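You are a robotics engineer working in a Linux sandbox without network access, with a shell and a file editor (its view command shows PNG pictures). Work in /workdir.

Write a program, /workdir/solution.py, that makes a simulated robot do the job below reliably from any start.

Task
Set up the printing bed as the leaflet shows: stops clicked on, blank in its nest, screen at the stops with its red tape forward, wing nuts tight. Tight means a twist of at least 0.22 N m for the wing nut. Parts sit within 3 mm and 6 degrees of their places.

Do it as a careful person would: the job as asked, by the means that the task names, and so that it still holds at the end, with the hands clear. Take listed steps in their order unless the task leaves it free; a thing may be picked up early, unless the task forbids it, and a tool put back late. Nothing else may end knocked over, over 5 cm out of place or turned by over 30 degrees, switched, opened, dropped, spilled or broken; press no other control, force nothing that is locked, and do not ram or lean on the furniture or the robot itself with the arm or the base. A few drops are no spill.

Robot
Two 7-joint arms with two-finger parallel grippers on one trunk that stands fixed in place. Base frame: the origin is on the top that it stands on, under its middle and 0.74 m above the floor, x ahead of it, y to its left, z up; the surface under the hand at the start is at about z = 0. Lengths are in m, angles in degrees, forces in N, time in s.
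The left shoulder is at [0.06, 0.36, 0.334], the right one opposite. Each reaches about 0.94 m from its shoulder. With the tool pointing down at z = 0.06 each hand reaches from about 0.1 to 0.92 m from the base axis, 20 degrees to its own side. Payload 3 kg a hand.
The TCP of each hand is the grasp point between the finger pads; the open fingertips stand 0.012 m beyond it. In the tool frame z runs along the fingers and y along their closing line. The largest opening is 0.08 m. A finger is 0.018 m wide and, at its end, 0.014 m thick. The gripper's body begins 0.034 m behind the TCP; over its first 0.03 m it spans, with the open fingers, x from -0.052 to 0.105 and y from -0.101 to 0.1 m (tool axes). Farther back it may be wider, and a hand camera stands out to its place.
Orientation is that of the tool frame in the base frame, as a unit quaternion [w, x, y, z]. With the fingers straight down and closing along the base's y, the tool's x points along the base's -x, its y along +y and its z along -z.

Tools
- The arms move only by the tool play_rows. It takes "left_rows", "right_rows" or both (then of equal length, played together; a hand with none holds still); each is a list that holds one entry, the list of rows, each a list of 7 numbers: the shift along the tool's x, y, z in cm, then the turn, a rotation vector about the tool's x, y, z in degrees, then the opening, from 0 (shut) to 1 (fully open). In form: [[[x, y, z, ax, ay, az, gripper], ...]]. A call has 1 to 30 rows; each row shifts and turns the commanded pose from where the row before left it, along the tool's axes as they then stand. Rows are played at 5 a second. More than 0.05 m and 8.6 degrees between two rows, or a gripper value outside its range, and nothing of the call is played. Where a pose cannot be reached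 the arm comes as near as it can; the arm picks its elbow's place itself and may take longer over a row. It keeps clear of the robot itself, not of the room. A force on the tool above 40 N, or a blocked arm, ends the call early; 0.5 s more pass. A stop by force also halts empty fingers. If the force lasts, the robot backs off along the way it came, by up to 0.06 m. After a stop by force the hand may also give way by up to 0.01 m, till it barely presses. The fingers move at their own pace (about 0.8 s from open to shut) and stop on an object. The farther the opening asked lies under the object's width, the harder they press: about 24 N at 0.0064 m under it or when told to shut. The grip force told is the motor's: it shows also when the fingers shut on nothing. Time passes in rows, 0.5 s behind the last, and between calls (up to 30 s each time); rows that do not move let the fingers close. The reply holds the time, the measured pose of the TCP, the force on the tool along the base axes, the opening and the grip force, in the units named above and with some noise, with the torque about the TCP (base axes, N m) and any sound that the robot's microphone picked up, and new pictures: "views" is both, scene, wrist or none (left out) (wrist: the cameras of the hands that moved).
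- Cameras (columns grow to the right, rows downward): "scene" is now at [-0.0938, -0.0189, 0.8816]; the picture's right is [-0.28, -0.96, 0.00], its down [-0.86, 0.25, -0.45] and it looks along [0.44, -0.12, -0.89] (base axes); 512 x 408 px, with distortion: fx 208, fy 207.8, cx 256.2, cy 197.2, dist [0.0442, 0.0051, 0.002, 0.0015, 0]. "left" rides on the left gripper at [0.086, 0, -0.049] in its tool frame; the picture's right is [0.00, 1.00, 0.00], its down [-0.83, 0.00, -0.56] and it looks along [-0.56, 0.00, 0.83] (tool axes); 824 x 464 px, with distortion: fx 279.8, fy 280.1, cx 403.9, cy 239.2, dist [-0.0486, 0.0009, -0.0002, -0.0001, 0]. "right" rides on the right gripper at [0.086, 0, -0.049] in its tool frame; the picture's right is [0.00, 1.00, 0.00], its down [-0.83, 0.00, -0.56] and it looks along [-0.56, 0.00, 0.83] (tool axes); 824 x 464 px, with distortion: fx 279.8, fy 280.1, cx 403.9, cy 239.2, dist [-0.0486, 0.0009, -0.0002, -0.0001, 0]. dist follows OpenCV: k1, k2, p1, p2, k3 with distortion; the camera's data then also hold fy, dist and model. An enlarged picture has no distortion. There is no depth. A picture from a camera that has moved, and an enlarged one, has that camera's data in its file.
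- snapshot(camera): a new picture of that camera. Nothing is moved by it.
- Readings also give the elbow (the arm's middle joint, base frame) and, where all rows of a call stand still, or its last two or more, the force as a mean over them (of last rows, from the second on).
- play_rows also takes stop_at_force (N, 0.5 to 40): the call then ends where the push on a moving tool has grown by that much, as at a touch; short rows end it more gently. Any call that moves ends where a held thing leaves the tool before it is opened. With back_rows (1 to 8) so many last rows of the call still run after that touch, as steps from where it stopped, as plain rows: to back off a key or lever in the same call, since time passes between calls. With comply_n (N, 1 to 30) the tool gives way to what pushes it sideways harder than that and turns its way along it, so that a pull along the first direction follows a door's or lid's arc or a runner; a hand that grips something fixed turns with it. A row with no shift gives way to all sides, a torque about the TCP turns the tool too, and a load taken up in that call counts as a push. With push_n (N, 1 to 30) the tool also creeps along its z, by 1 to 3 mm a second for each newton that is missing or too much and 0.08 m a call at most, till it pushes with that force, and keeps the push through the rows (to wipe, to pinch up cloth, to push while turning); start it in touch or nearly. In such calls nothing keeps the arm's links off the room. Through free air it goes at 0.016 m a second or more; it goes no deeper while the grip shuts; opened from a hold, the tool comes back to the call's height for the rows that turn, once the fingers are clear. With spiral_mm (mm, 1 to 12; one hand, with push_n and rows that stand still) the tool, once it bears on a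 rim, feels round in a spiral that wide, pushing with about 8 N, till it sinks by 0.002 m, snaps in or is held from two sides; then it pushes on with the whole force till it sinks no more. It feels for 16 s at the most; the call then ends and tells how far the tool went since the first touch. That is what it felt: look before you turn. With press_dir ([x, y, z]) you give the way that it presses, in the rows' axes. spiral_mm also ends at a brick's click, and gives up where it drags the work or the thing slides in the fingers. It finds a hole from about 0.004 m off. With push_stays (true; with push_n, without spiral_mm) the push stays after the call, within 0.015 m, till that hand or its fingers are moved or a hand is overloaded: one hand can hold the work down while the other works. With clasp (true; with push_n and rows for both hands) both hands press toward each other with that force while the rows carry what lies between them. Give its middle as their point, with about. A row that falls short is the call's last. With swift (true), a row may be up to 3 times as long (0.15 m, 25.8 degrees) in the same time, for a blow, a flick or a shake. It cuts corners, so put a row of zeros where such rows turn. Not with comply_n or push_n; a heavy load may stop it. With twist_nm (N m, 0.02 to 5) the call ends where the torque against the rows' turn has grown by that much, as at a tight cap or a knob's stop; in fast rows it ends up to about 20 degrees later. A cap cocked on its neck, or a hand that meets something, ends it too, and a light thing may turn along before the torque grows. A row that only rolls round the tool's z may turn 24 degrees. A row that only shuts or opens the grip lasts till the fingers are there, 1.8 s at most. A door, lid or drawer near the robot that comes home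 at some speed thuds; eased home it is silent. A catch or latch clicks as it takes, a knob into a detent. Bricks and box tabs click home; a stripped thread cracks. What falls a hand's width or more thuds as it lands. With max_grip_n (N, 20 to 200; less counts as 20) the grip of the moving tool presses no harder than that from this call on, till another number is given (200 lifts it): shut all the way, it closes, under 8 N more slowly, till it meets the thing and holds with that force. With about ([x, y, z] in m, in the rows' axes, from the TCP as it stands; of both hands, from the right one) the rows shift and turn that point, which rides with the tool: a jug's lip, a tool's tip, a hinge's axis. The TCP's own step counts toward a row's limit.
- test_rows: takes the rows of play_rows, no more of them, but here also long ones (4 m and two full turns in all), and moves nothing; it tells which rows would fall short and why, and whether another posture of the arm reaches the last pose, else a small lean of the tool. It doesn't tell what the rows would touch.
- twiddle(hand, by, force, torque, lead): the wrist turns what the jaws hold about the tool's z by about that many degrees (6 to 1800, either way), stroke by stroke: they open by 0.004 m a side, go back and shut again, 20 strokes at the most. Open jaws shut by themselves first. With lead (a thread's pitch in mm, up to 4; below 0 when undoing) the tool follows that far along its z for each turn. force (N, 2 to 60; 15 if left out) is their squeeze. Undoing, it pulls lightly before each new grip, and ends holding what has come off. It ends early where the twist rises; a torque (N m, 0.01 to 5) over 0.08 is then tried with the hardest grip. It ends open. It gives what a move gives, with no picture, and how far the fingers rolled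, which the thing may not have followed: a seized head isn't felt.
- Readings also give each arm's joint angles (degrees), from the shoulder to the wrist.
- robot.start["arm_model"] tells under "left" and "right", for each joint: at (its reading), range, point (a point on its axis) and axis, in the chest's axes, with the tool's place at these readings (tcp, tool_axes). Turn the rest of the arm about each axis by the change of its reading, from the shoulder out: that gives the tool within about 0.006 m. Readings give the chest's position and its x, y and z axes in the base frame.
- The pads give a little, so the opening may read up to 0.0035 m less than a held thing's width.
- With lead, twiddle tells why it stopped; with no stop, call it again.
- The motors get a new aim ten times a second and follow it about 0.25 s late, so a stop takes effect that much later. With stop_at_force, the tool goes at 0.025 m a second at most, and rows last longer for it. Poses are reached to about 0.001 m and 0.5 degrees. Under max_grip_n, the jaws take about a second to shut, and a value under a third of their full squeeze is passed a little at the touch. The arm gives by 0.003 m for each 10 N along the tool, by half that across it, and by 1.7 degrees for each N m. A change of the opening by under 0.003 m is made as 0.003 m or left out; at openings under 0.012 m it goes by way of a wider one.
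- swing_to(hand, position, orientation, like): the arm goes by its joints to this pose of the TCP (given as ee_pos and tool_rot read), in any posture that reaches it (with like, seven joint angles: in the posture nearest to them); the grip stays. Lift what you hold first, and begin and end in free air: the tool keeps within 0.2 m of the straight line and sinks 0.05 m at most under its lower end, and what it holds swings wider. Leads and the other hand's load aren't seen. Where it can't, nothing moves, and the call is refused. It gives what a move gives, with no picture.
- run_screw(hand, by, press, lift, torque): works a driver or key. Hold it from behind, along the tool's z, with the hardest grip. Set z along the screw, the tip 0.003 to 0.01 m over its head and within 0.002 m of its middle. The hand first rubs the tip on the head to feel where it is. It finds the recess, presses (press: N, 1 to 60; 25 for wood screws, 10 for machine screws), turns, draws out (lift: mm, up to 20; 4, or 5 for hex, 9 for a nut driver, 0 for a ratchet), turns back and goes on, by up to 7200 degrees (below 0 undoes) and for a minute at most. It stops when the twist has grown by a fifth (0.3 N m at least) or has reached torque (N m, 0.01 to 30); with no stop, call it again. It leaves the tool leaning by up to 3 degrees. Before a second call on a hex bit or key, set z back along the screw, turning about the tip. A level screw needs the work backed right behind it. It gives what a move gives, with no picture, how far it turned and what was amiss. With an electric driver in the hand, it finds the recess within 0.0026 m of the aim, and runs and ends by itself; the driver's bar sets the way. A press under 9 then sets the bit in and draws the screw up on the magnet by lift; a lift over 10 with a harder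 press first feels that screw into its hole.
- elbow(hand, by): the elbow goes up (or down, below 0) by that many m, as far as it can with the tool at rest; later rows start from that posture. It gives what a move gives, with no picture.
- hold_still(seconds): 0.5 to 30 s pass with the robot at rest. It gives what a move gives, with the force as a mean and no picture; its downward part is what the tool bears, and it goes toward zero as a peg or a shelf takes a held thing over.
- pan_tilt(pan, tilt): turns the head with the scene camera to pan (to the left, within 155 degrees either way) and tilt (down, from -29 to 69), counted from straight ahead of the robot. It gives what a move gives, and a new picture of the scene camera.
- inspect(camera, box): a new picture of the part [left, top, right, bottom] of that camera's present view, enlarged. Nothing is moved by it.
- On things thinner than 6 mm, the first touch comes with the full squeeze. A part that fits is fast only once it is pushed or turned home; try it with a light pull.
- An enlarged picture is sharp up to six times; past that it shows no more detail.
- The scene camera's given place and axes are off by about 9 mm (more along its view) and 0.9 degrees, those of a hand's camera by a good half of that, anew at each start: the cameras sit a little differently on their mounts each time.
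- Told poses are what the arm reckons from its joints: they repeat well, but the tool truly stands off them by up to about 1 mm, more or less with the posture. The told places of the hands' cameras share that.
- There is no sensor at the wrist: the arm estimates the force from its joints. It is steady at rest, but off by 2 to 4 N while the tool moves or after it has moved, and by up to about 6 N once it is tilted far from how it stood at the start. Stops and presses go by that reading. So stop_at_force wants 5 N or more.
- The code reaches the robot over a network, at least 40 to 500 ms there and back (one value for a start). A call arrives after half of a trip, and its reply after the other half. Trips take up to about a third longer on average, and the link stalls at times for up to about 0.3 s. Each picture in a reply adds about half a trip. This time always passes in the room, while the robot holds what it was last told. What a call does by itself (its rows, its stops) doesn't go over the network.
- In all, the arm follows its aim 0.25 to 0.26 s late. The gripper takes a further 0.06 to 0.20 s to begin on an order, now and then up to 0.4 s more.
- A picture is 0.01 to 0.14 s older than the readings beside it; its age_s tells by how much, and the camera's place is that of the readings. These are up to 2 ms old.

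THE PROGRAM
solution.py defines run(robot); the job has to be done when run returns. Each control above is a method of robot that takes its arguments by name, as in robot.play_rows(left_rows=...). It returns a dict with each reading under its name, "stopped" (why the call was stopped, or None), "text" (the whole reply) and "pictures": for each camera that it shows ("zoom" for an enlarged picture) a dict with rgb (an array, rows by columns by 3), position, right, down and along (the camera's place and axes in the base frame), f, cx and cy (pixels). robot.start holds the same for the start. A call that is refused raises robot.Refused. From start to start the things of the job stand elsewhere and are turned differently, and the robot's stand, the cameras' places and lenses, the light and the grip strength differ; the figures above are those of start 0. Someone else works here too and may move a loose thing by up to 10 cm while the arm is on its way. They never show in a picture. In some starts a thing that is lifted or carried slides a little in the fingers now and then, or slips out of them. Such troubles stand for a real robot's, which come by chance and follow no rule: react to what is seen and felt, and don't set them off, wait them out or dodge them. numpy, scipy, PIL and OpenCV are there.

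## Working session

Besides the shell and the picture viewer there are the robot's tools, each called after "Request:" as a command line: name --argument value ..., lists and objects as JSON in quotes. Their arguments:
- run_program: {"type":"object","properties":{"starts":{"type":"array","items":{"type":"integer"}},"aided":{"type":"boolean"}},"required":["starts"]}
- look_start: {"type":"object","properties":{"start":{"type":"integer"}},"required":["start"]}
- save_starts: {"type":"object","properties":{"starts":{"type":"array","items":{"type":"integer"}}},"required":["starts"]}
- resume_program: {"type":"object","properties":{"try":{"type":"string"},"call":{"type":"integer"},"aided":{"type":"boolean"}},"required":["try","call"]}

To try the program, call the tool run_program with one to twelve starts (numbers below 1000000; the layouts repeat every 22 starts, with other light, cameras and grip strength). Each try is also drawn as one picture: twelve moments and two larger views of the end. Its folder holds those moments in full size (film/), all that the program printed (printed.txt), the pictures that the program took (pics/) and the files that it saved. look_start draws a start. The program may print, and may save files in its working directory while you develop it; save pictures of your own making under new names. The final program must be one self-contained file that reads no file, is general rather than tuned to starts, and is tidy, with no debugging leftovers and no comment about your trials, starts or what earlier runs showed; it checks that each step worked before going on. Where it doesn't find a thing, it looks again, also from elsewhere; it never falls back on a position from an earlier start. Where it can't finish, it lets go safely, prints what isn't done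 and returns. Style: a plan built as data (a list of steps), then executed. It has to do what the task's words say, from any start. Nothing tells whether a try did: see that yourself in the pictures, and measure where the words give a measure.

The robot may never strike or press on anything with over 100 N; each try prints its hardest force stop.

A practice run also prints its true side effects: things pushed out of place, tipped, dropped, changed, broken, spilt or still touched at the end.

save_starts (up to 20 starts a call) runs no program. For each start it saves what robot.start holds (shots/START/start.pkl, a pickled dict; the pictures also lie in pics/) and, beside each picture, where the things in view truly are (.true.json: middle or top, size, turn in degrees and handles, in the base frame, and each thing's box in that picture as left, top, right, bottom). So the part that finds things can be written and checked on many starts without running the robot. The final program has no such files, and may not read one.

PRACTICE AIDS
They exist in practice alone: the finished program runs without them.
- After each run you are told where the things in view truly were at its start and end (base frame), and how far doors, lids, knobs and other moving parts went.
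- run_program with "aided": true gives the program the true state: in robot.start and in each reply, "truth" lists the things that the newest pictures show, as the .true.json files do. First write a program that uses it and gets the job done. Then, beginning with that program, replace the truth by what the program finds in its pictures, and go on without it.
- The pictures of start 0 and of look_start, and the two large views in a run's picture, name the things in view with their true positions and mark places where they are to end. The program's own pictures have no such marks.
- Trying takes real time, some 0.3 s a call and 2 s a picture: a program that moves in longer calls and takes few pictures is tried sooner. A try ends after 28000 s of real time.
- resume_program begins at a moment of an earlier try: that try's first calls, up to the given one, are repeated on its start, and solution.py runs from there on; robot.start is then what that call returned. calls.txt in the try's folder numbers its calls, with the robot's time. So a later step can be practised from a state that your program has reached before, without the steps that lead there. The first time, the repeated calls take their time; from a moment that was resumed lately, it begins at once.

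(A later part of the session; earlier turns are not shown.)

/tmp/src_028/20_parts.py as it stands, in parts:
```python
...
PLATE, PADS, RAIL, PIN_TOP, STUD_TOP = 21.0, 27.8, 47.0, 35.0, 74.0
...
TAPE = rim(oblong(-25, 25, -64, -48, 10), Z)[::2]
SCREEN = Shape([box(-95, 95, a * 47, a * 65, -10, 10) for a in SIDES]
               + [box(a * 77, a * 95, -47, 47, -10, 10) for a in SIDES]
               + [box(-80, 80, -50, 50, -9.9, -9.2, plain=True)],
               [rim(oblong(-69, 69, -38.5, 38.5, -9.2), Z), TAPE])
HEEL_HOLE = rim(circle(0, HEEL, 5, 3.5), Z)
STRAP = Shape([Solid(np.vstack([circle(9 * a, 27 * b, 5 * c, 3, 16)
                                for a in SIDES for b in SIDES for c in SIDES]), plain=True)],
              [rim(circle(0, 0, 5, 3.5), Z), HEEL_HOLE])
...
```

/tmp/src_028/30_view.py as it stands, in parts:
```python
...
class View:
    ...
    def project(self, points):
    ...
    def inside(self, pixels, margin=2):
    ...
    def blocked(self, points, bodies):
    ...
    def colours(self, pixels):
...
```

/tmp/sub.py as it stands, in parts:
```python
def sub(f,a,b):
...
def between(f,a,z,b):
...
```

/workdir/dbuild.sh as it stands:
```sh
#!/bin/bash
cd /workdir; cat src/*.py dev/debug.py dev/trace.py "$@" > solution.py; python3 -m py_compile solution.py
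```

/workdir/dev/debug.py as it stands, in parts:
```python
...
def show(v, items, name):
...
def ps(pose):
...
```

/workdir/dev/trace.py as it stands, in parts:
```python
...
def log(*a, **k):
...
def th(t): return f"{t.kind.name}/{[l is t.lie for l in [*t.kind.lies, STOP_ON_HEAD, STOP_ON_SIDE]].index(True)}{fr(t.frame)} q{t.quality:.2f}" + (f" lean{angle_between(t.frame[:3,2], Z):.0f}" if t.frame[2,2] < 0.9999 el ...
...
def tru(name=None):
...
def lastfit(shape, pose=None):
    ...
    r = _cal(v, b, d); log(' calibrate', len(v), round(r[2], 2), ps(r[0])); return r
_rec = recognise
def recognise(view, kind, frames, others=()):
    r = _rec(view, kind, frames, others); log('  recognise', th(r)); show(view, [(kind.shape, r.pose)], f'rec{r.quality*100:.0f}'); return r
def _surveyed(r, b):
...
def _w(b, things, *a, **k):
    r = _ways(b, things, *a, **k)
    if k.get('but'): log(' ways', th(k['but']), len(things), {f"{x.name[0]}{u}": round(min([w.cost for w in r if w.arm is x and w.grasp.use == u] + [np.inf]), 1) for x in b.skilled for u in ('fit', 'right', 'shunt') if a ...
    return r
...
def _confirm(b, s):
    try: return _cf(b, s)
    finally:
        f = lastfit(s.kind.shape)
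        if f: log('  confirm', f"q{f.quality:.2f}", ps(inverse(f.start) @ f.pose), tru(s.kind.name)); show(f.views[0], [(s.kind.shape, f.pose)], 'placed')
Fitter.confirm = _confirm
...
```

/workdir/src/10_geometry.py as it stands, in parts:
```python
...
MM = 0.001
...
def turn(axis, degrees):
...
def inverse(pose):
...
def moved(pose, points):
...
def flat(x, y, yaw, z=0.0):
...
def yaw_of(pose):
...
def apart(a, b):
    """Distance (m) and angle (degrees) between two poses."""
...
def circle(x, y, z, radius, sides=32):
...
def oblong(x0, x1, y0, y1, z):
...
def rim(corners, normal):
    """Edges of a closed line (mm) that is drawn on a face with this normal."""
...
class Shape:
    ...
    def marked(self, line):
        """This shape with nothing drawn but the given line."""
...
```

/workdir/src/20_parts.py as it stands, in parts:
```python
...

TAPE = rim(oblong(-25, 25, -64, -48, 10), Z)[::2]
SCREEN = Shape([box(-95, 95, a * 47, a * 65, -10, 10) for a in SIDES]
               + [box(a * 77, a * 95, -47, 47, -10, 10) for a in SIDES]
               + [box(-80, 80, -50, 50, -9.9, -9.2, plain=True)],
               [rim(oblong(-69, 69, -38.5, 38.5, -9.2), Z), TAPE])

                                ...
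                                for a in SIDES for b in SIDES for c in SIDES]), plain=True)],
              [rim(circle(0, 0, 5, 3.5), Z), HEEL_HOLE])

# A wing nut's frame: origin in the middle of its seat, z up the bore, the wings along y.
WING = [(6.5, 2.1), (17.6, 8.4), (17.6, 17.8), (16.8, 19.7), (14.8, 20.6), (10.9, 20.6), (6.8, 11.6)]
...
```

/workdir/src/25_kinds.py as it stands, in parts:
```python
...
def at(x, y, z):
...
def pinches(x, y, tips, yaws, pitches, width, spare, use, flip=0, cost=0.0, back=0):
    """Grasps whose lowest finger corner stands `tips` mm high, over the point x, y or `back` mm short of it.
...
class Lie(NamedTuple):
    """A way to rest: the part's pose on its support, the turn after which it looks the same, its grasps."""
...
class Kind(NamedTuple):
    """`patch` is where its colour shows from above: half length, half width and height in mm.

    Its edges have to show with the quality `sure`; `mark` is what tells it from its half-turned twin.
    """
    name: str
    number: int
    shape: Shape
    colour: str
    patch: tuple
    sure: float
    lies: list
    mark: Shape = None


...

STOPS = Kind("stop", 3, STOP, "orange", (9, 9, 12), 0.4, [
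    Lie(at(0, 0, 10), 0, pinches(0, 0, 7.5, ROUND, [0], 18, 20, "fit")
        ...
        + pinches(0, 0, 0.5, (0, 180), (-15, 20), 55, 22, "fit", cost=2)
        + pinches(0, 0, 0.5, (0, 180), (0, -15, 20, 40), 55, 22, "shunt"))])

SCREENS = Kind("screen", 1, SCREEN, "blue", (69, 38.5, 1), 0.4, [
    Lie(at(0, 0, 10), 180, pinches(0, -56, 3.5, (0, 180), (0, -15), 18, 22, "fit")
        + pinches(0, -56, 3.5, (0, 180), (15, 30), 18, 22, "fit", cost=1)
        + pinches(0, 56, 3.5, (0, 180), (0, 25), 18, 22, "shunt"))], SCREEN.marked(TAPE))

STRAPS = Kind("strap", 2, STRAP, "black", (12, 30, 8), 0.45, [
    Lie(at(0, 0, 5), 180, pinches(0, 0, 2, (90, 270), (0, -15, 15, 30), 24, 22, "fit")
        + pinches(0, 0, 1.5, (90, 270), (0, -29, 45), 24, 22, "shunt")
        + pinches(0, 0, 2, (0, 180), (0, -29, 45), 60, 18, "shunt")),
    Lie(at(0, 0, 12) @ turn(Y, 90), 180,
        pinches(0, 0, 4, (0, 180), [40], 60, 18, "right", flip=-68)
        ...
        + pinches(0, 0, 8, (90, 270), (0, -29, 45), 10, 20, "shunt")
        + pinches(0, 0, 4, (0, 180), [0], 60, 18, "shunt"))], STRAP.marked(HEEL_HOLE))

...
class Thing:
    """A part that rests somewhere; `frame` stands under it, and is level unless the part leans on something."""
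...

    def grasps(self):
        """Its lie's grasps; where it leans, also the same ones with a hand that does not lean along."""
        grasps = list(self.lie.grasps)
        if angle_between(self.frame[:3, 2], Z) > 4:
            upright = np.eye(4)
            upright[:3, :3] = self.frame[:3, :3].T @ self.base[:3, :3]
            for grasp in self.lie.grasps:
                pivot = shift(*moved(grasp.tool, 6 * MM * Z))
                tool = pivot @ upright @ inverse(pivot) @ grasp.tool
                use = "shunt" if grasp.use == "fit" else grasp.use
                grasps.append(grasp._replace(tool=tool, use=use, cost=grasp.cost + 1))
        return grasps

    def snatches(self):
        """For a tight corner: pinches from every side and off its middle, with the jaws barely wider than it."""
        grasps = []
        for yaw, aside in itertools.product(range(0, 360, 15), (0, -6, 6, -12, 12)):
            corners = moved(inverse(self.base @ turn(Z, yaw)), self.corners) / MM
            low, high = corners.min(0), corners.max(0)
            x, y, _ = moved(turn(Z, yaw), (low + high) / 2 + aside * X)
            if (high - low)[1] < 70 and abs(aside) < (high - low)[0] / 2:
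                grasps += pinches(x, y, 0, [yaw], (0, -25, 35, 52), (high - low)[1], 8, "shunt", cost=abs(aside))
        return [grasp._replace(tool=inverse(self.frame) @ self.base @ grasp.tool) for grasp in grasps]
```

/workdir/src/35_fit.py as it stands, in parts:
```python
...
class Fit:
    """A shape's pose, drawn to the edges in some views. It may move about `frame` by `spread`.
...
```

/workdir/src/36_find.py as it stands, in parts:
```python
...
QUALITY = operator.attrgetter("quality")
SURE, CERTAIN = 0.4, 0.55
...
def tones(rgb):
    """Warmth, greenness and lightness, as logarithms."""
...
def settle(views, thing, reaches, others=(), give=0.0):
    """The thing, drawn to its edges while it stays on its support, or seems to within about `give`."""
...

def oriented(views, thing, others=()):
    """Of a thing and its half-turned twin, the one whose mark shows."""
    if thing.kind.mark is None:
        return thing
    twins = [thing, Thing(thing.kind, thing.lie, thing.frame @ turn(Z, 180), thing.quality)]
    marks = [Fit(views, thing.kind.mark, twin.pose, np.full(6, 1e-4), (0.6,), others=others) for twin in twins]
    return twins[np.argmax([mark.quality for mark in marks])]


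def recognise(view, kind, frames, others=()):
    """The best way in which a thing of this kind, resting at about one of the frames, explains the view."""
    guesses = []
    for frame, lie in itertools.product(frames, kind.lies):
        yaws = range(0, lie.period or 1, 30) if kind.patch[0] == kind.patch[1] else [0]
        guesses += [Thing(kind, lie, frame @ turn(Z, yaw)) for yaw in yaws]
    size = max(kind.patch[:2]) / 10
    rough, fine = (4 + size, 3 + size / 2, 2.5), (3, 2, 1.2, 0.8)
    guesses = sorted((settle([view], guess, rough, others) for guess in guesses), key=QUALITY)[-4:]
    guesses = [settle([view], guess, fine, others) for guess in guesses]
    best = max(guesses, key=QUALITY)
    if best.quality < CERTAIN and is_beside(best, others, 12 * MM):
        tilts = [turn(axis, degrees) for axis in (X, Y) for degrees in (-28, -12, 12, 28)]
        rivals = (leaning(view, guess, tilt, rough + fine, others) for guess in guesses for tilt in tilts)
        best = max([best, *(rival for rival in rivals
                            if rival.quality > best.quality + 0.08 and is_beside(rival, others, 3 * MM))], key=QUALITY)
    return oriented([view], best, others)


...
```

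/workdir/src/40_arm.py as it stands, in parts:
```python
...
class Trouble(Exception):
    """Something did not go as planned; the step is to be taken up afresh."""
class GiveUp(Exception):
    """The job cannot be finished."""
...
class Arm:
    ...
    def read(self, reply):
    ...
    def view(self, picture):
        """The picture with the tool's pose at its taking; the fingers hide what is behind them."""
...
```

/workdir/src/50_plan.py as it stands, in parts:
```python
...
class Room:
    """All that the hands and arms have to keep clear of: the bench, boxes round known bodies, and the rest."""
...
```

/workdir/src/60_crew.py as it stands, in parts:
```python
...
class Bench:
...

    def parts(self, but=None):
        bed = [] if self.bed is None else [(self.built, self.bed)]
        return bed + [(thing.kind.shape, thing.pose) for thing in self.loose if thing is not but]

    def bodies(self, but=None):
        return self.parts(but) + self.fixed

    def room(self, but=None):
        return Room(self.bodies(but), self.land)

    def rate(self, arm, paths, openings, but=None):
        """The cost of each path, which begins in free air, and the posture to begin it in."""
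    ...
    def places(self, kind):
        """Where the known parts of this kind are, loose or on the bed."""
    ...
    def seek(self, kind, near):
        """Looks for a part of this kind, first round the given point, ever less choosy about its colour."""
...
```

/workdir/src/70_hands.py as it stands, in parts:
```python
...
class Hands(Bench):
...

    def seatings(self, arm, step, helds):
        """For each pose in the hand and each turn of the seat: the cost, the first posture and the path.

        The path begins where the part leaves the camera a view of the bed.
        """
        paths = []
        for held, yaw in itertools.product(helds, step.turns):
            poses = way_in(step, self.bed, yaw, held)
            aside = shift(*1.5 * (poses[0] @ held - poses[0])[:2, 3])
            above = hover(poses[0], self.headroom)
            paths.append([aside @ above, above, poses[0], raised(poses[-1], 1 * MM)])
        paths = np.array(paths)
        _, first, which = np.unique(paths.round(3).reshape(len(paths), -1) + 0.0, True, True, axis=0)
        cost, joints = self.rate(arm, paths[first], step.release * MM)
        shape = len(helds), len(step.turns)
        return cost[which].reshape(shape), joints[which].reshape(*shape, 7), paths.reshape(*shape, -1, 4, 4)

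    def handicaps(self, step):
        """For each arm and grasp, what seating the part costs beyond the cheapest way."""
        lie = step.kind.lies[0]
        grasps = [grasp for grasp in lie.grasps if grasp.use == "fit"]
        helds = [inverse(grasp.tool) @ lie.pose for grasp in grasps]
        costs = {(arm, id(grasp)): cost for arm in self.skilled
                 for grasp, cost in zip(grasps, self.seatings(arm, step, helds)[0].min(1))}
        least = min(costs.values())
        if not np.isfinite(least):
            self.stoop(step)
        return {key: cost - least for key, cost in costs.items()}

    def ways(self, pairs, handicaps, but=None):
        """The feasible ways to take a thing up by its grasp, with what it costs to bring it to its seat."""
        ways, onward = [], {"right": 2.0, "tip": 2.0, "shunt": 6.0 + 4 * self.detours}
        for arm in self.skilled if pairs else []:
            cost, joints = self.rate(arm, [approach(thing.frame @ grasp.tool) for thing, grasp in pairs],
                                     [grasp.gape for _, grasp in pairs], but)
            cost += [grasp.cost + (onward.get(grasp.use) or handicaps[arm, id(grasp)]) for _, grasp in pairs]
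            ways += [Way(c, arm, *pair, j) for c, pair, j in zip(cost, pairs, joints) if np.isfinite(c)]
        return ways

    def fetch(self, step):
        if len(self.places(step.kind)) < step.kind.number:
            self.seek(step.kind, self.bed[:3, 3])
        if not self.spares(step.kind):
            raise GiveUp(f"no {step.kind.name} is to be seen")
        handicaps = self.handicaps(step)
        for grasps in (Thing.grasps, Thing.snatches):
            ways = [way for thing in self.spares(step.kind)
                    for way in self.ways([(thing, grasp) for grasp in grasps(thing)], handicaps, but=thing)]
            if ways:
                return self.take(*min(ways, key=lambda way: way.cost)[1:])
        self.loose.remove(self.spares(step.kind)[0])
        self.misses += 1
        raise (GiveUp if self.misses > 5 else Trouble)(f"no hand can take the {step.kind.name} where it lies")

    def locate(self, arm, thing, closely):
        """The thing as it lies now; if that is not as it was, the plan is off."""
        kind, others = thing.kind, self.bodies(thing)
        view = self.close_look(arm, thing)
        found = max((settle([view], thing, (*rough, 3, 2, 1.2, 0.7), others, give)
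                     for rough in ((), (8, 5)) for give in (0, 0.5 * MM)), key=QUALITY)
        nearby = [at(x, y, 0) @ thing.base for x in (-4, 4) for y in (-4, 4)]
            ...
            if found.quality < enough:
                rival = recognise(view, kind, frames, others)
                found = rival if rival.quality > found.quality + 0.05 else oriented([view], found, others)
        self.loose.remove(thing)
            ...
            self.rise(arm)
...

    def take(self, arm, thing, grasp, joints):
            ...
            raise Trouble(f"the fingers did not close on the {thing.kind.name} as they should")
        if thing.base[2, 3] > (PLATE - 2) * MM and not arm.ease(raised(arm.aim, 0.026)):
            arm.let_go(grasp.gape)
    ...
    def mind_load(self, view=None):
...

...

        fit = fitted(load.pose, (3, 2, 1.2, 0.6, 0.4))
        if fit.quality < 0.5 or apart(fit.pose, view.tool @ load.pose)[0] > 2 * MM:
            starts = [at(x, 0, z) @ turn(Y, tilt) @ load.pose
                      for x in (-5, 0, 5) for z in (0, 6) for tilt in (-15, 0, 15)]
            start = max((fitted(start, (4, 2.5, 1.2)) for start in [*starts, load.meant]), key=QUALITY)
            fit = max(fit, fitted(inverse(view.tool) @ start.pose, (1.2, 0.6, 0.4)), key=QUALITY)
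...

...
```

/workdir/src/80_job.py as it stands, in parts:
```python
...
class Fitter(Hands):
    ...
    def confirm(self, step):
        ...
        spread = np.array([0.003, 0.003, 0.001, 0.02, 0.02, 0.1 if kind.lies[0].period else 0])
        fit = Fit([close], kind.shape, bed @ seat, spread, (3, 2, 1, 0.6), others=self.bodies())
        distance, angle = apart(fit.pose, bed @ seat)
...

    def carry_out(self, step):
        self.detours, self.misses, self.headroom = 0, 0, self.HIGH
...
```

View /tmp/m.png

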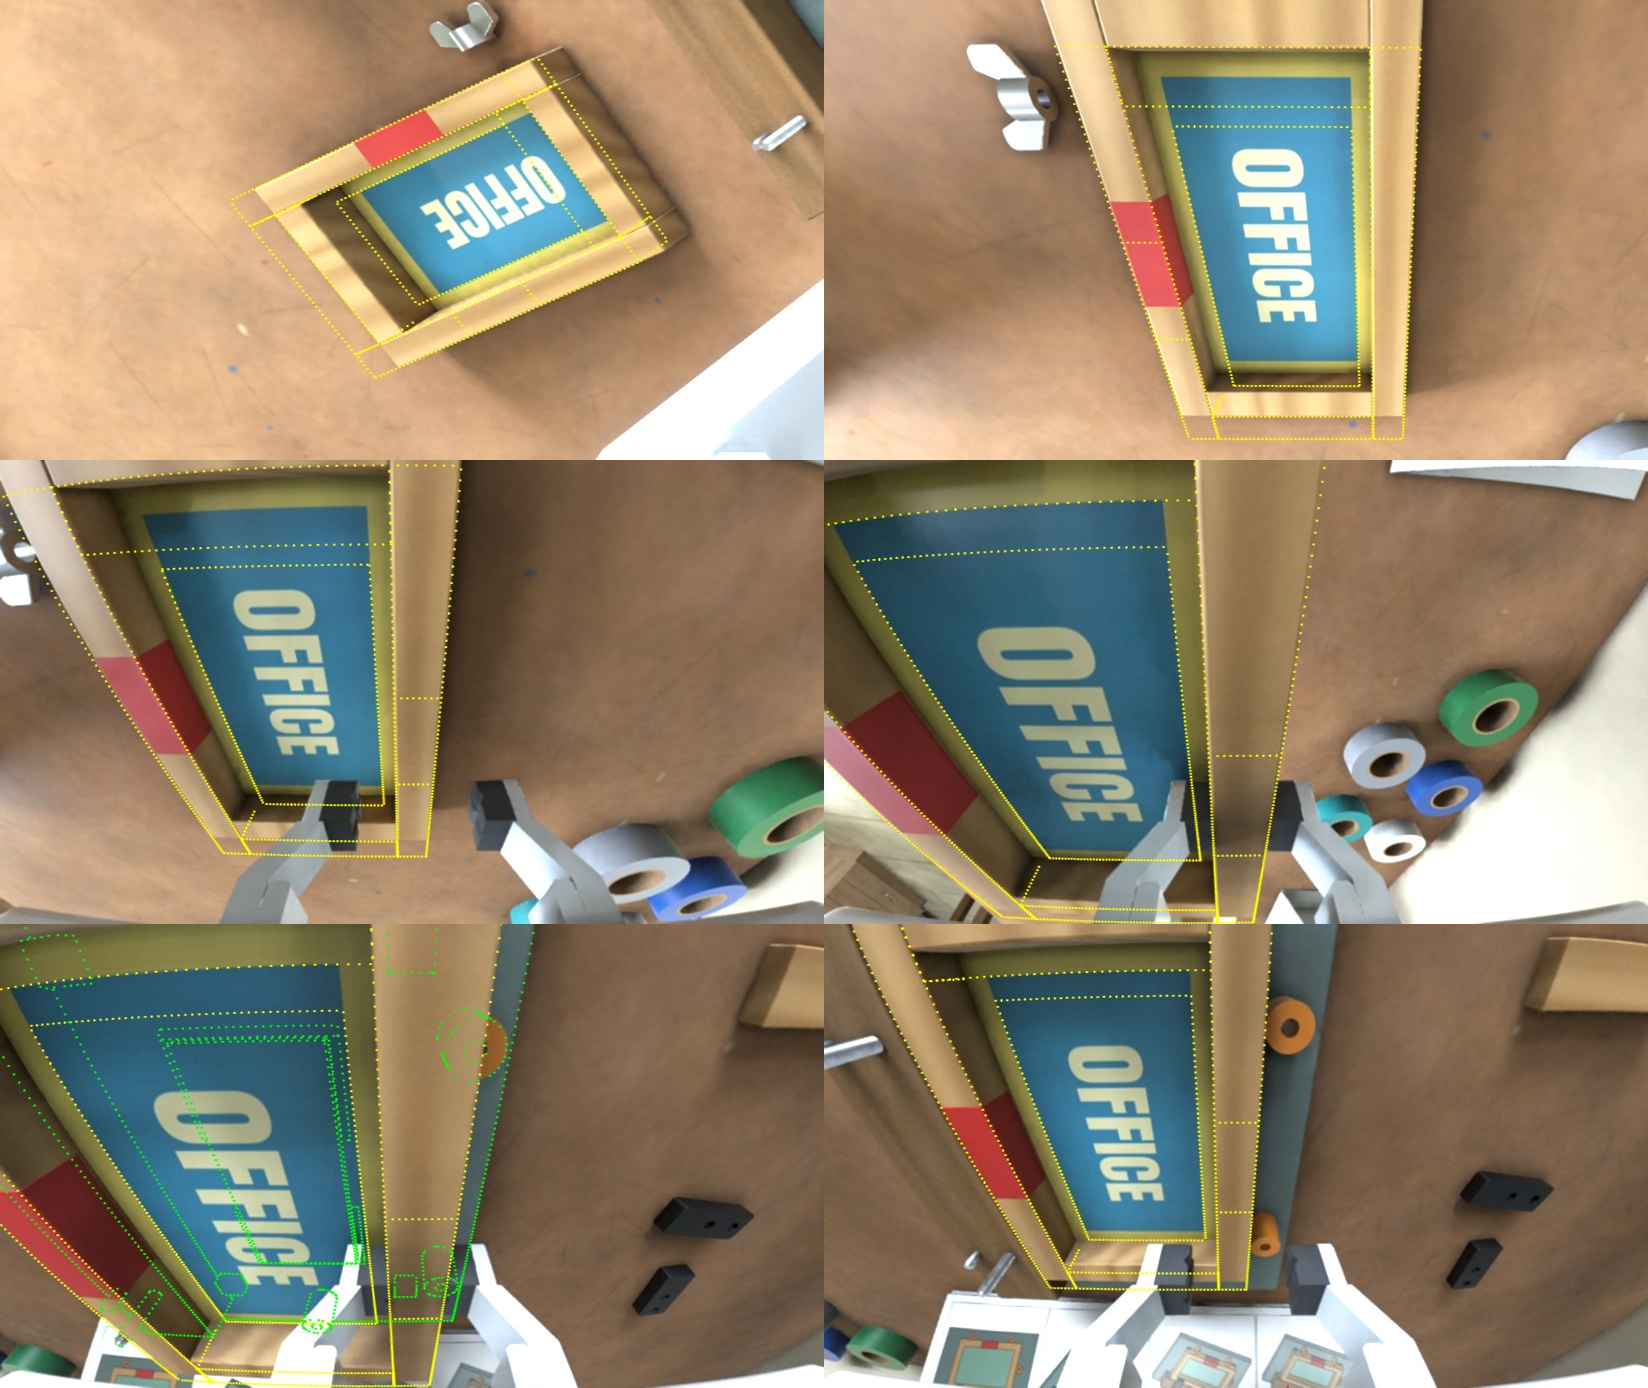

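```bash
cd /workdir/runs; for s in 56 64; do grep -n -m16 "recognise\|survey\|swing" 035_start$s/trace.txt | head -0; awk '/survey/{exit} /recognise/{print}' 035_start$s/trace.txt | cut -c1-120; echo; done; echo; for k in screen blank strap stop "wing nut"; do echo -n "$k: "; for d in 03[345]_start*; do awk '/survey/{f=1;next} f&&/^\[/{exit} f' $d/trace.txt | grep "^ *$k/" | sed 's/.* q//' ; done | sort -n | tr '\n' ' '; echo; done; echo confirm; grep -h "confirm q" 03[345]_start*/trace.txt | sed -e 's/.*confirm q\([0-9.]*\).*\[(.\([ a-z]*\).*/\2 \1/' | sort | awk '{k=$1; a[k]=a[k]" "$NF} END{for(k in a) print k, a[k]}'
```

```text
[  89.4 #42]   recognise blank/0(259.6,134.2,12.0 y85.7) q0.95
[  89.4 #43]   recognise strap/0(395.0,183.1,-0.0 y16.5) q0.90
[  89.4 #44]   recognise strap/0(571.6,157.8,0.0 y138.3) q0.93
[  89.4 #45]   recognise stop/0(452.5,53.2,0.0 y-0.0) q0.89
[  89.4 #46]   recognise stop/0(498.0,230.6,0.0 y-0.0) q0.89
[  89.4 #47]   recognise stop/1(344.0,-372.8,0.0 y4.0) q0.43
[  89.4 #48]   recognise wing nut/1(216.4,-448.0,0.0 y-105.4) q0.58
[  89.4 #49]   recognise wing nut/1(251.2,-394.2,0.0 y-100.2) q0.63
[ 104.8 #54]   recognise screen/0(396.0,-465.6,0.0 y-21.7) q0.68

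[  85.2 #41]   recognise blank/0(262.4,78.0,12.0 y107.6) q0.93
[  85.2 #42]   recognise strap/0(419.7,151.1,0.0 y19.7) q0.89
[  85.2 #43]   recognise strap/0(562.9,166.4,0.0 y-128.3) q0.86
[  85.2 #44]   recognise stop/0(533.7,25.5,0.0 y-0.0) q0.89
[  85.2 #45]   recognise stop/0(422.3,31.6,0.0 y-0.0) q0.89
[  85.2 #46]   recognise stop/1(442.1,-408.0,0.0 y13.7) q0.48
[  85.2 #47]   recognise wing nut/1(383.7,-461.6,0.0 y17.6) q0.59
[  85.2 #48]   recognise wing nut/1(183.1,-211.2,0.0 y-47.2) q0.61
[  98.8 #53]   recognise screen/0(498.0,-500.4,0.0 y-89.3) q0.65


screen: 0.52 0.52 0.53 0.54 0.58 0.58 0.62 0.64 0.65 0.65 0.65 0.65 0.66 0.67 0.67 0.68 0.68 0.68 0.70 0.70 0.70 0.70 0.71 0.72 0.72 0.73 0.73 0.73 0.74 0.75 0.76 0.77 0.78 0.79 0.80 0.80 
blank: 0.74 0.74 0.75 0.78 0.79 0.82 0.83 0.84 0.84 0.84 0.85 0.86 0.86 0.87 0.89 0.91 0.91 0.92 0.92 0.93 0.93 0.93 0.93 0.93 0.94 0.94 0.94 0.94 0.94 0.95 0.95 0.96 0.97 0.97 0.97 0.98 
strap: 0.56 0.56 0.56 0.59 0.63 0.65 0.65 0.65 0.65 0.67 0.67 0.68 0.68 0.70 0.71 0.71 0.72 0.72 0.73 0.73 0.73 0.74 0.74 0.74 0.74 0.75 0.76 0.76 0.77 0.78 0.78 0.78 0.79 0.79 0.79 0.79 0.80 0.80 0.80 0.80 0.80 0.81 0.81 0.81 0.81 0.82 0.82 0.83 0.84 0.86 0.86 0.87 0.87 0.87 0.88 0.88 0.89 0.89 0.89 0.90 0.90 0.90 0.90 0.92 0.93 0.93 0.93 0.94 0.95 0.95 0.96 0.96 
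stop: 0.43 0.48 0.77 0.78 0.78 0.79 0.79 0.80 0.80 0.80 0.80 0.80 0.81 0.81 0.81 0.81 0.81 0.81 0.82 0.82 0.82 0.82 0.82 0.83 0.83 0.83 0.83 0.83 0.84 0.84 0.84 0.85 0.85 0.85 0.85 0.85 0.85 0.85 0.86 0.86 0.86 0.86 0.87 0.87 0.87 0.87 0.87 0.87 0.87 0.87 0.87 0.88 0.88 0.88 0.88 0.88 0.88 0.88 0.88 0.88 0.89 0.89 0.89 0.89 0.89 0.89 0.89 0.89 0.89 0.89 0.89 0.89 0.89 0.89 0.89 0.89 0.90 0.90 0.90 0.90 0.90 0.90 0.90 0.90 0.91 0.91 0.91 0.91 0.91 0.91 0.91 0.91 0.91 0.91 0.91 0.91 0.91 0.91 0.92 0.92 0.92 0.92 0.92 0.93 0.93 0.93 0.93 0.95 
wing nut: 0.45 0.47 0.48 0.49 0.50 0.50 0.50 0.50 0.51 0.51 0.51 0.52 0.52 0.52 0.52 0.52 0.52 0.52 0.53 0.54 0.55 0.55 0.55 0.55 0.55 0.56 0.56 0.57 0.57 0.57 0.58 0.58 0.58 0.58 0.58 0.59 0.59 0.59 0.59 0.59 0.59 0.59 0.60 0.60 0.60 0.60 0.61 0.61 0.61 0.61 0.61 0.61 0.61 0.62 0.62 0.63 0.63 0.64 0.64 0.64 0.65 0.65 0.65 0.66 0.66 0.66 0.66 0.68 0.68 0.69 0.69 0.74 
confirm
screen  0.68 0.74 0.74 0.75 0.75 0.76 0.76 0.76 0.76 0.77 0.77 0.78 0.78 0.79 0.79 0.79 0.80 0.80 0.81 0.81 0.81 0.81 0.81 0.81 0.81 0.81 0.82 0.83 0.83 0.83 0.83 0.87
strap  0.70 0.70 0.71 0.72 0.74 0.74 0.74 0.75 0.75 0.75 0.75 0.76 0.77 0.77 0.78 0.78 0.78 0.80 0.80 0.81 0.81 0.81 0.81 0.81 0.81 0.82 0.82 0.82 0.82 0.82 0.82 0.83 0.83 0.83 0.84 0.84 0.84 0.85 0.85 0.85 0.85 0.86 0.86 0.86 0.87 0.87 0.87 0.87 0.87 0.87 0.87 0.88 0.88 0.88 0.89 0.89 0.89 0.89 0.89 0.89 0.89 0.89 0.89 0.91 0.92
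blank  0.82 0.83 0.85 0.86 0.86 0.86 0.88 0.88 0.89 0.91 0.91 0.91 0.94 0.94 0.95 0.95 0.95 0.95 0.96 0.96 0.96 0.96 0.97 0.97 0.97 0.97 0.97 0.98 0.98 0.98 0.98 0.98
```

```bash
cd /workdir; cat > /tmp/e1.py <<'EOF'
exec(open('/tmp/sub.py').read())
# kinds
sub('src/25_kinds.py','''    Its edges have to show with the quality `sure`; `mark` is what tells it from its half-turned twin.
    """
    name: str
    number: int
    shape: Shape
    colour: str
    patch: tuple
    sure: float
    lies: list
    mark: Shape = None
''','''    Its edges have to show with the quality `sure`.
    """
    name: str
    number: int
    shape: Shape
    colour: str
    patch: tuple
    sure: float
    lies: list

    @property
    def hops(self):
        """Shifts to fit it from, for a fit can catch on edges that run beside the right ones."""
        steps = [step for step in (-18, -9, 9, 18) if abs(step) < max(self.patch[:2]) / 2]
        return [np.eye(4), *(at(step, 0, 0) for step in steps), *(at(0, step, 0) for step in steps)]
''')
sub('src/25_kinds.py','"orange", (9, 9, 12), 0.4, [','"orange", (9, 9, 12), 0.55, [')
sub('src/25_kinds.py','''        + pinches(0, 0, 0.5, (0, 180), (0, -15, 20, 40), 55, 22, "shunt"))])
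''','''        + [grasp for x, spare in itertools.product((0, -24, 24, -48, 48), (22, 9))
           for grasp in pinches(x, 0, 0.5, (0, 180), (0, -20, 20, 40), 55, spare, "shunt", cost=abs(x) / 8 + 20 / spare)])])
''')
between('src/25_kinds.py','SCREENS = Kind(','STRAPS = Kind(','''SCREENS = Kind("screen", 1, SCREEN, "blue", (69, 38.5, 1), 0.5, [
    Lie(at(0, 0, 10), 180, pinches(0, -56, 3.5, (0, 180), (0, -15), 18, 22, "fit")
        + pinches(0, -56, 3.5, (0, 180), (15, 30), 18, 22, "fit", cost=1)
        + [grasp for x, y in itertools.product((0, -30, 30), (-56, 56))
           for grasp in pinches(x, y, 3.5, (0, 180), (0, 25), 18, 22, "shunt", cost=abs(x) / 4)])])

''')
sub('src/25_kinds.py','"black", (12, 30, 8), 0.45, [','"black", (12, 30, 8), 0.5, [')
sub('src/25_kinds.py','''60, 18, "shunt"))], STRAP.marked(HEEL_HOLE))''','''60, 18, "shunt"))])''')
sub('src/25_kinds.py','(0, -6, 6, -12, 12)):','(0, -6, 6, -12, 12, -22, 22)):')
# parts
sub('src/20_parts.py','''TAPE = rim(oblong(-25, 25, -64, -48, 10), Z)[::2]
''','''TAPE = np.array(list(itertools.product(range(-21, 22, 3), (-61, -56, -51), [10]))) * MM
''')
sub('src/20_parts.py','''-9.2), Z), TAPE])''','''-9.2), Z), rim(oblong(-25, 25, -64, -48, 10), Z)[::2]])''')
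sub('src/20_parts.py','''              [rim(circle(0, 0, 5, 3.5), Z), HEEL_HOLE])
''','''              [rim(circle(0, 0, 5, 3.5), Z), HEEL_HOLE])
STRAP_HEEL = STRAP.marked(HEEL_HOLE)
''')
# find
between('src/36_find.py','def oriented(','def recognise(','''def marking(view, thing, others):
    """How well the mark shows that tells a thing from its half-turned twin: the heel hole, or the red of the tape."""
    if thing.kind is STRAPS:
        return Fit([view], STRAP_HEEL, thing.pose, np.full(6, 1e-4), (0.6,), others=others).quality
    points = moved(thing.pose, TAPE)
    pixels = view.project(points)
    shown = view.inside(pixels) & ~view.blocked(points, [*view.blockers, *others])
    return float(np.sum(-0.15 - tones(view.colours(pixels))[shown, 1]) / (shown.sum() + 3))


def oriented(view, thing, others=()):
    """Of a thing and its half-turned twin, the one whose mark shows."""
    if thing.kind is not STRAPS and thing.kind is not SCREENS:
        return thing
    twin = Thing(thing.kind, thing.lie, thing.frame @ turn(Z, 180), thing.quality)
    return max(thing, twin, key=lambda guess: marking(view, guess, others))


''')
sub('src/36_find.py','''    best = max(guesses, key=QUALITY)
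    if best.quality < CERTAIN and is_beside''','''    best = max(guesses, key=QUALITY)
    hopped = [settle([view], Thing(kind, best.lie, best.frame @ hop), (5, *fine), others) for hop in kind.hops[1:]]
    best = max([best, *hopped], key=QUALITY)
    if best.quality < kind.sure + 0.15 and is_beside''')
sub('src/36_find.py','return oriented([view], best, others)','return oriented(view, best, others)')
sub('src/70_hands.py','oriented([view], found, others)','oriented(view, found, others)')
# bodies but
sub('src/60_crew.py','''    def parts(self, but=None):
        bed = [] if self.bed is None else [(self.built, self.bed)]
        return bed + [(thing.kind.shape, thing.pose) for thing in self.loose if thing is not but]

    def bodies(self, but=None):
        return self.parts(but) + self.fixed

    def room(self, but=None):
        return Room(self.bodies(but), self.land)

    def rate(self, arm, paths, openings, but=None):''','''    def parts(self, but=()):
        bed = [] if self.bed is None else [(self.built, self.bed)]
        return bed + [(thing.kind.shape, thing.pose) for thing in self.loose if thing not in but]

    def bodies(self, but=()):
        return self.parts(but) + self.fixed

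    def room(self, but=()):
        return Room(self.bodies(but), self.land)

    def rate(self, arm, paths, openings, but=()):''')
sub('src/70_hands.py','def seatings(self, arm, step, helds):','def seatings(self, arm, step, helds, but=()):')
sub('src/70_hands.py','cost, joints = self.rate(arm, paths[first], step.release * MM)','cost, joints = self.rate(arm, paths[first], step.release * MM, but)')
sub('src/70_hands.py','''self.seatings(arm, step, helds)[0].min(1))}''','''self.seatings(arm, step, helds, self.spares(step.kind))[0].min(1))}''')
sub('src/70_hands.py','def ways(self, pairs, handicaps, but=None):','def ways(self, pairs, handicaps, but=()):')
between('src/70_hands.py','    def fetch(self, step):','    def locate(','''    def fetch(self, step):
        """Takes up a part for this step; first one that lies astray on the bed, where it is in the way."""
        if len(self.places(step.kind)) < step.kind.number:
            self.seek(step.kind, self.bed[:3, 3])
        spares = self.spares(step.kind)
        if not spares:
            raise GiveUp(f"no {step.kind.name} is to be seen")
        handicaps, astray = self.handicaps(step), [thing for thing in spares if thing.is_on_bed()]
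        for things, grasps in itertools.product((astray, spares), (Thing.grasps, Thing.snatches)):
            ways = [way for thing in things
                    for way in self.ways([(thing, grasp) for grasp in grasps(thing)], handicaps, but=[thing])]
            if ways:
                return self.take(*min(ways, key=lambda way: way.cost)[1:])
        self.loose.remove(spares[0])
        self.misses += 1
        raise (GiveUp if self.misses > 5 else Trouble)(f"no hand can take the {step.kind.name} where it lies")

''')
sub('src/70_hands.py','kind, others = thing.kind, self.bodies(thing)','kind, others = thing.kind, self.bodies([thing])')
sub('src/70_hands.py','if thing.base[2, 3] > (PLATE - 2) * MM and not arm.ease','if thing.is_on_bed() and not arm.ease')
sub('src/25_kinds.py','''    def grasps(self):
        """Its lie's''','''    def is_on_bed(self):
        return self.base[2, 3] > (PLATE - 2) * MM

    def grasps(self):
        """Its lie's''')
sub('dev/trace.py',"th(k['but'])","th(k['but'][0])")
EOF
python3 /tmp/e1.py; grep -n "CERTAIN" src/*.py; grep -n "held q" runs/03[45]_start*/trace.txt | grep -A0 "w17\.[6-9]\|w18\." | sed 's/.*held q\([0-9.]*\) w\([0-9.]*\).*/\1/' | sort -n | uniq -c | tr '\n' ' '
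```

```text
src/36_find.py:7:SURE, CERTAIN = 0.4, 0.55
src/80_job.py:148:        if max(fit.quality for fit in fits) < CERTAIN:
     21 --       1 0.56       2 0.57       1 0.59       2 0.60       1 0.61       7 0.64       4 0.65       9 0.66       9 0.67      12 0.68      12 0.69       6 0.70       7 0.71       5 0.72       7 0.73       6 0.74       5 0.75       5 0.76       5 0.77       4 0.78 
```

```bash
cd /workdir; cat > /tmp/e2.py <<'EOF'
exec(open('/tmp/sub.py').read())
sub('src/70_hands.py','''        if fit.quality < 0.5 or apart(fit.pose, view.tool @ load.pose)[0] > 2 * MM:
            starts = [at(x, 0, z) @ turn(Y, tilt) @ load.pose
                      for x in (-5, 0, 5) for z in (0, 6) for tilt in (-15, 0, 15)]
''','''        if fit.quality < load.kind.sure + 0.1 or apart(fit.pose, view.tool @ load.pose)[0] > 2 * MM:
            starts = [at(x, 0, z) @ turn(Y, tilt) @ load.pose
                      for x in (-5, 0, 5) for z in (0, 6) for tilt in (-15, 0, 15)]
            starts += [load.pose @ hop for hop in load.kind.hops if abs((load.pose @ hop - load.pose)[1, 3]) < MM]
''')
between('src/80_job.py','''        fit = Fit([close], kind.shape, bed @ seat, spread''','    def carry_out(','''        fit, *rivals = (Fit([close], kind.shape, bed @ seat @ hop, spread, (3, 2, 1, 0.6), others=self.bodies())
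                        for hop in kind.hops)
        fit = max([fit, *(rival for rival in rivals if rival.quality > fit.quality + 0.03)], key=QUALITY)
        frame = fit.pose @ inverse(kind.lies[0].pose)
        found = oriented(close, Thing(kind, kind.lies[0], frame), self.bodies())
        distance, angle = apart(found.pose, bed @ seat)
        if fit.quality < 0.35 or distance > 2.2 * MM or angle > 4:
            self.loose.append(Thing(kind, found.lie, flat(*frame[:2, 3], yaw_of(found.frame), frame[2, 3])))
            self.seated = None
            raise Trouble(f"the {kind.name} does not sit right")
        self.seated = seat

''')
sub('src/36_find.py','SURE, CERTAIN = 0.4, 0.55','SURE = 0.4')
sub('src/80_job.py','< CERTAIN:','< SURE + 0.15:')
sub('src/25_kinds.py','''        + [grasp for x, spare in itertools.product((0, -24, 24, -48, 48), (22, 9))
           for grasp in pinches(x, 0, 0.5, (0, 180), (0, -20, 20, 40), 55, spare, "shunt", cost=abs(x) / 8 + 20 / spare)])])
''','''        + [grasp for x in (0, -24, 24, -48, 48) for spare, cost in ((22, abs(x) / 8), (9, abs(x) / 8 + 2))
           for grasp in pinches(x, 0, 0.5, (0, 180), (0, -20, 20, 40), 55, spare, "shunt", cost=cost)])])
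''')
sub('dev/trace.py','''        f = lastfit(s.kind.shape)
        if f: log('  confirm', f"q{f.quality:.2f}", ps(inverse(f.start) @ f.pose), tru(s.kind.name)); show(f.views[0], [(s.kind.shape, f.pose)], 'placed')''','''        fs = [f for f in _fits if f.shape is s.kind.shape][-len(s.kind.hops):]
        if fs:
            f = fs[0]
            log('  confirm', f"q{f.quality:.2f}", ps(inverse(f.start) @ f.pose), 'rivals', [round(g.quality, 2) for g in fs[1:]], 'mark', _mk[-2:] if s.kind in (STRAPS, SCREENS) else '', tru(s.kind.name)); show(f.views[0], [(s.kind.shape, f.pose)], 'placed')''')
sub('dev/trace.py','''_rec = recognise
''','''_mk = []
_marking = marking
def marking(*a):
    r = _marking(*a); _mk.append(round(r, 2)); return r
_rec = recognise
''')
sub('dev/trace.py',"log('  recognise', th(r));","log('  recognise', th(r), _mk[-2:] if kind is STRAPS or kind is SCREENS else '');")
sub('dev/trace.py',"if s.kind in (STRAPS, SCREENS) else","if s.kind is STRAPS or s.kind is SCREENS else")
EOF
python3 /tmp/e2.py; grep -n "camera\|^\[.*\] bed " runs/035_start60/trace.txt runs/035_start44/trace.txt runs/035_start45/trace.txt | cut -c1-200; grep -n "blank" runs/035_start44/trace.txt | cut -c1-200 | head -40; cat /tmp/t9.py
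```

```text
runs/035_start60/trace.txt:3:[   4.7 #3] bed (321.0,-4.9,0.0 y-172.5)
runs/035_start60/trace.txt:12:[  36.0 #20] camera right True [-1.27  4.06  0.36] [ 0.19  0.19 -0.33] (323.4,-9.3,0.0 y-172.2)
runs/035_start60/trace.txt:20:[  66.2 #36] camera left True [-4.39  3.55 -2.61] [ 0.15  0.1  -0.04] (322.6,-10.0,0.0 y-172.4)
runs/035_start44/trace.txt:3:[   5.2 #3] bed (332.4,-130.0,0.0 y-90.0)
runs/035_start44/trace.txt:12:[  41.5 #20] camera right True [ 2.02 -1.56  8.58] [-0.08  0.16 -0.47] (343.4,-129.3,0.0 y-90.0)
runs/035_start44/trace.txt:21:[  76.6 #37] camera left True [-2.57  1.28  5.35] [-0.4   0.09 -0.19] (342.8,-128.5,0.0 y-89.9)
runs/035_start45/trace.txt:3:[   5.1 #3] bed (340.5,-128.9,0.0 y-90.2)
runs/035_start45/trace.txt:15:[  39.6 #22] camera right True [-4.27  1.63  2.68] [ 0.   -0.3   0.21] (343.7,-129.8,0.0 y-90.4)
runs/035_start45/trace.txt:24:[  69.7 #39] camera left True [-4.79  0.16  1.5 ] [-0.11  0.06  0.26] (343.2,-131.1,0.0 y-90.5)
23:[  83.8 #41]   recognise blank/0(247.4,138.9,12.0 y117.4) q0.87
37:    blank/0(247.4,138.9,12.0 y117.4) q0.87
112:[ 279.8 #182]  ways blank/0(247.4,138.9,12.0 y117.4) q0.87 14 {'rfit': np.float64(2.5), 'rshunt': np.float64(6.2), 'lfit': np.float64(7.4), 'lshunt': np.float64(7.8)}
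113:[ 279.8 #182] TAKE right blank/0(247.4,138.9,12.0 y117.4) q0.87 fit tool (247.4,138.9,25.0 y117.4 p0)
118:[ 293.7 #190]   recognise blank/0(247.6,138.3,12.1 y117.3) q0.86
119:[ 293.7 #190]   located blank/0(247.6,138.3,12.0 y117.3) q0.86 [(' blank', [248, 138, 15], -63, 0)]
120:[ 296.1 #192]   located blank/0(247.5,137.6,12.0 y117.3) q0.93 [(' blank', [248, 138, 15], -63, 0)]
123:[ 303.4 #197] PLACE blank
127:[ 308.0 #199] TROUBLE the right hand has lost its hold [('ng bed', [355, -130, 37], -90, 0), (' blank', [383, -37, 43], -136, 19), ('screen', [423, -454, 10], -95, 0), (' strap', [163, -73, 5], -1
128:[ 308.0 #199] >> blank: the right hand has lost its hold
129:[ 311.8 #203]   recognise blank/0(384.0,-36.1,40.2 y40.9) q0.96 lean19
130:[ 311.8 #203] RETRIEVED False blank/0(384.0,-36.1,40.2 y40.9) q0.96 lean19 [(' blank', [383, -37, 43], -136, 19)]
131:[ 311.8 #203]  ways blank/0(384.0,-36.1,40.2 y40.9) q0.96 lean19 28 {}
132:[ 311.8 #203]  ways blank/0(384.0,-36.1,40.2 y40.9) q0.96 lean19 40 {}
133:[ 311.8 #203] TROUBLE no hand can take the blank where it lies [('ng bed', [355, -130, 37], -90, 0), (' blank', [383, -37, 43], -136, 19), ('screen', [423, -454, 10], -95, 0), (' strap', [163, -73
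134:[ 311.8 #203] >> blank: no hand can take the blank where it lies
136:[ 319.5 #207]   recognise blank/0(708.7,-408.9,12.0 y88.7) q0.16
142:[ 338.4 #219]   recognise blank/0(384.1,-33.7,21.0 y45.2) q0.55
143:[ 338.4 #219]  ways blank/0(384.1,-33.7,21.0 y45.2) q0.55 14 {}
144:[ 338.4 #219]  ways blank/0(384.1,-33.7,21.0 y45.2) q0.55 40 {}
145:[ 338.4 #219] TROUBLE no hand can take the blank where it lies [('ng bed', [355, -130, 37], -90, 0), (' blank', [383, -37, 43], -136, 19), ('screen', [423, -454, 10], -95, 0), (' strap', [163, -73
146:[ 338.4 #219] >> blank: no hand can take the blank where it lies
148:[ 343.6 #223]   recognise blank/0(718.8,-419.6,0.0 y88.0) q0.18
154:[ 364.0 #235]   recognise blank/0(383.8,-36.6,40.4 y40.8) q0.96 lean19
155:[ 364.0 #235]  ways blank/0(383.8,-36.6,40.4 y40.8) q0.96 lean19 28 {}
156:[ 364.0 #235]  ways blank/0(383.8,-36.6,40.4 y40.8) q0.96 lean19 40 {}
157:[ 364.0 #235] TROUBLE no hand can take the blank where it lies [('ng bed', [355, -130, 37], -90, 0), (' blank', [383, -37, 43], -136, 19), ('screen', [423, -454, 10], -95, 0), (' strap', [163, -73
158:[ 364.0 #235] >> blank: no hand can take the blank where it lies
160:[ 370.3 #239]   recognise blank/0(719.2,-415.0,0.0 y88.5) q0.17
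166:[ 390.8 #251]   recognise blank/0(384.4,-33.8,21.0 y45.2) q0.55
167:[ 390.8 #251]  ways blank/0(384.4,-33.8,21.0 y45.2) q0.55 14 {}
168:[ 390.8 #251]  ways blank/0(384.4,-33.8,21.0 y45.2) q0.55 40 {}
169:[ 390.8 #251] TROUBLE no hand can take the blank where it lies [('ng bed', [355, -130, 37], -90, 0), (' blank', [383, -37, 43], -136, 19), ('screen', [423, -454, 10], -95, 0), (' strap', [163, -73
170:[ 390.8 #251] >> blank: no hand can take the blank where it lies
172:[ 395.9 #255]   recognise blank/0(719.1,-419.8,0.0 y87.6) q0.18
178:[ 415.5 #267]   recognise blank/0(384.0,-34.1,21.0 y45.2) q0.56
179:[ 415.5 #267]  ways blank/0(384.0,-34.1,21.0 y45.2) q0.56 14 {}
180:[ 415.5 #267]  ways blank/0(384.0,-34.1,21.0 y45.2) q0.56 40 {}
181:[ 415.5 #267] TROUBLE no hand can take the blank where it lies [('ng bed', [355, -130, 37], -90, 0), (' blank', [383, -37, 43], -136, 19), ('screen', [423, -454, 10], -95, 0), (' strap', [163, -73
182:[ 415.5 #267] >> blank: no hand can take the blank where it lies
__name__='x'
exec(open('/workdir/dev/t_land.py').read())
Ss=surveys(); n=9
rb=Fake(n); b=Fitter(rb); b.skilled=b.arms
arms,things,land,T=world(n,Ss[n]); b.land=land; b.bed=[t for t in things if t.kind is BEDS][0].frame
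H=b.handicaps(PLAN[-1])
for x,y,yaw in ((122.3,-251,163),(94,-253,-27.3),(98,-219,-71),(226,-490,51),(150,-290,20),(160,-310,80),(170,-400,0),(120,-455,40)):
    t=Thing(NUTS,NUTS.lies[1],flat(x*MM,y*MM,yaw)); b.loose=[t]
    for gs in (Thing.grasps,Thing.snatches):
        t0=time.time(); ways=sorted(b.ways([(t,g) for g in gs(t)],H,but=t),key=lambda w:w.cost)
        print((x,y,round(np.hypot(x-60,y+360))),gs.__name__,len(ways),round(time.time()-t0,1),[(w.arm.name[0],w.grasp.use,round(w.cost,1),round(w.grasp.cost,1),round(yaw_of(w.grasp.tool)),w.grasp.pitch,(w.grasp.tool[:2,3]*1000).round().tolist()) for w in ways[:3]])
        if ways: break
```

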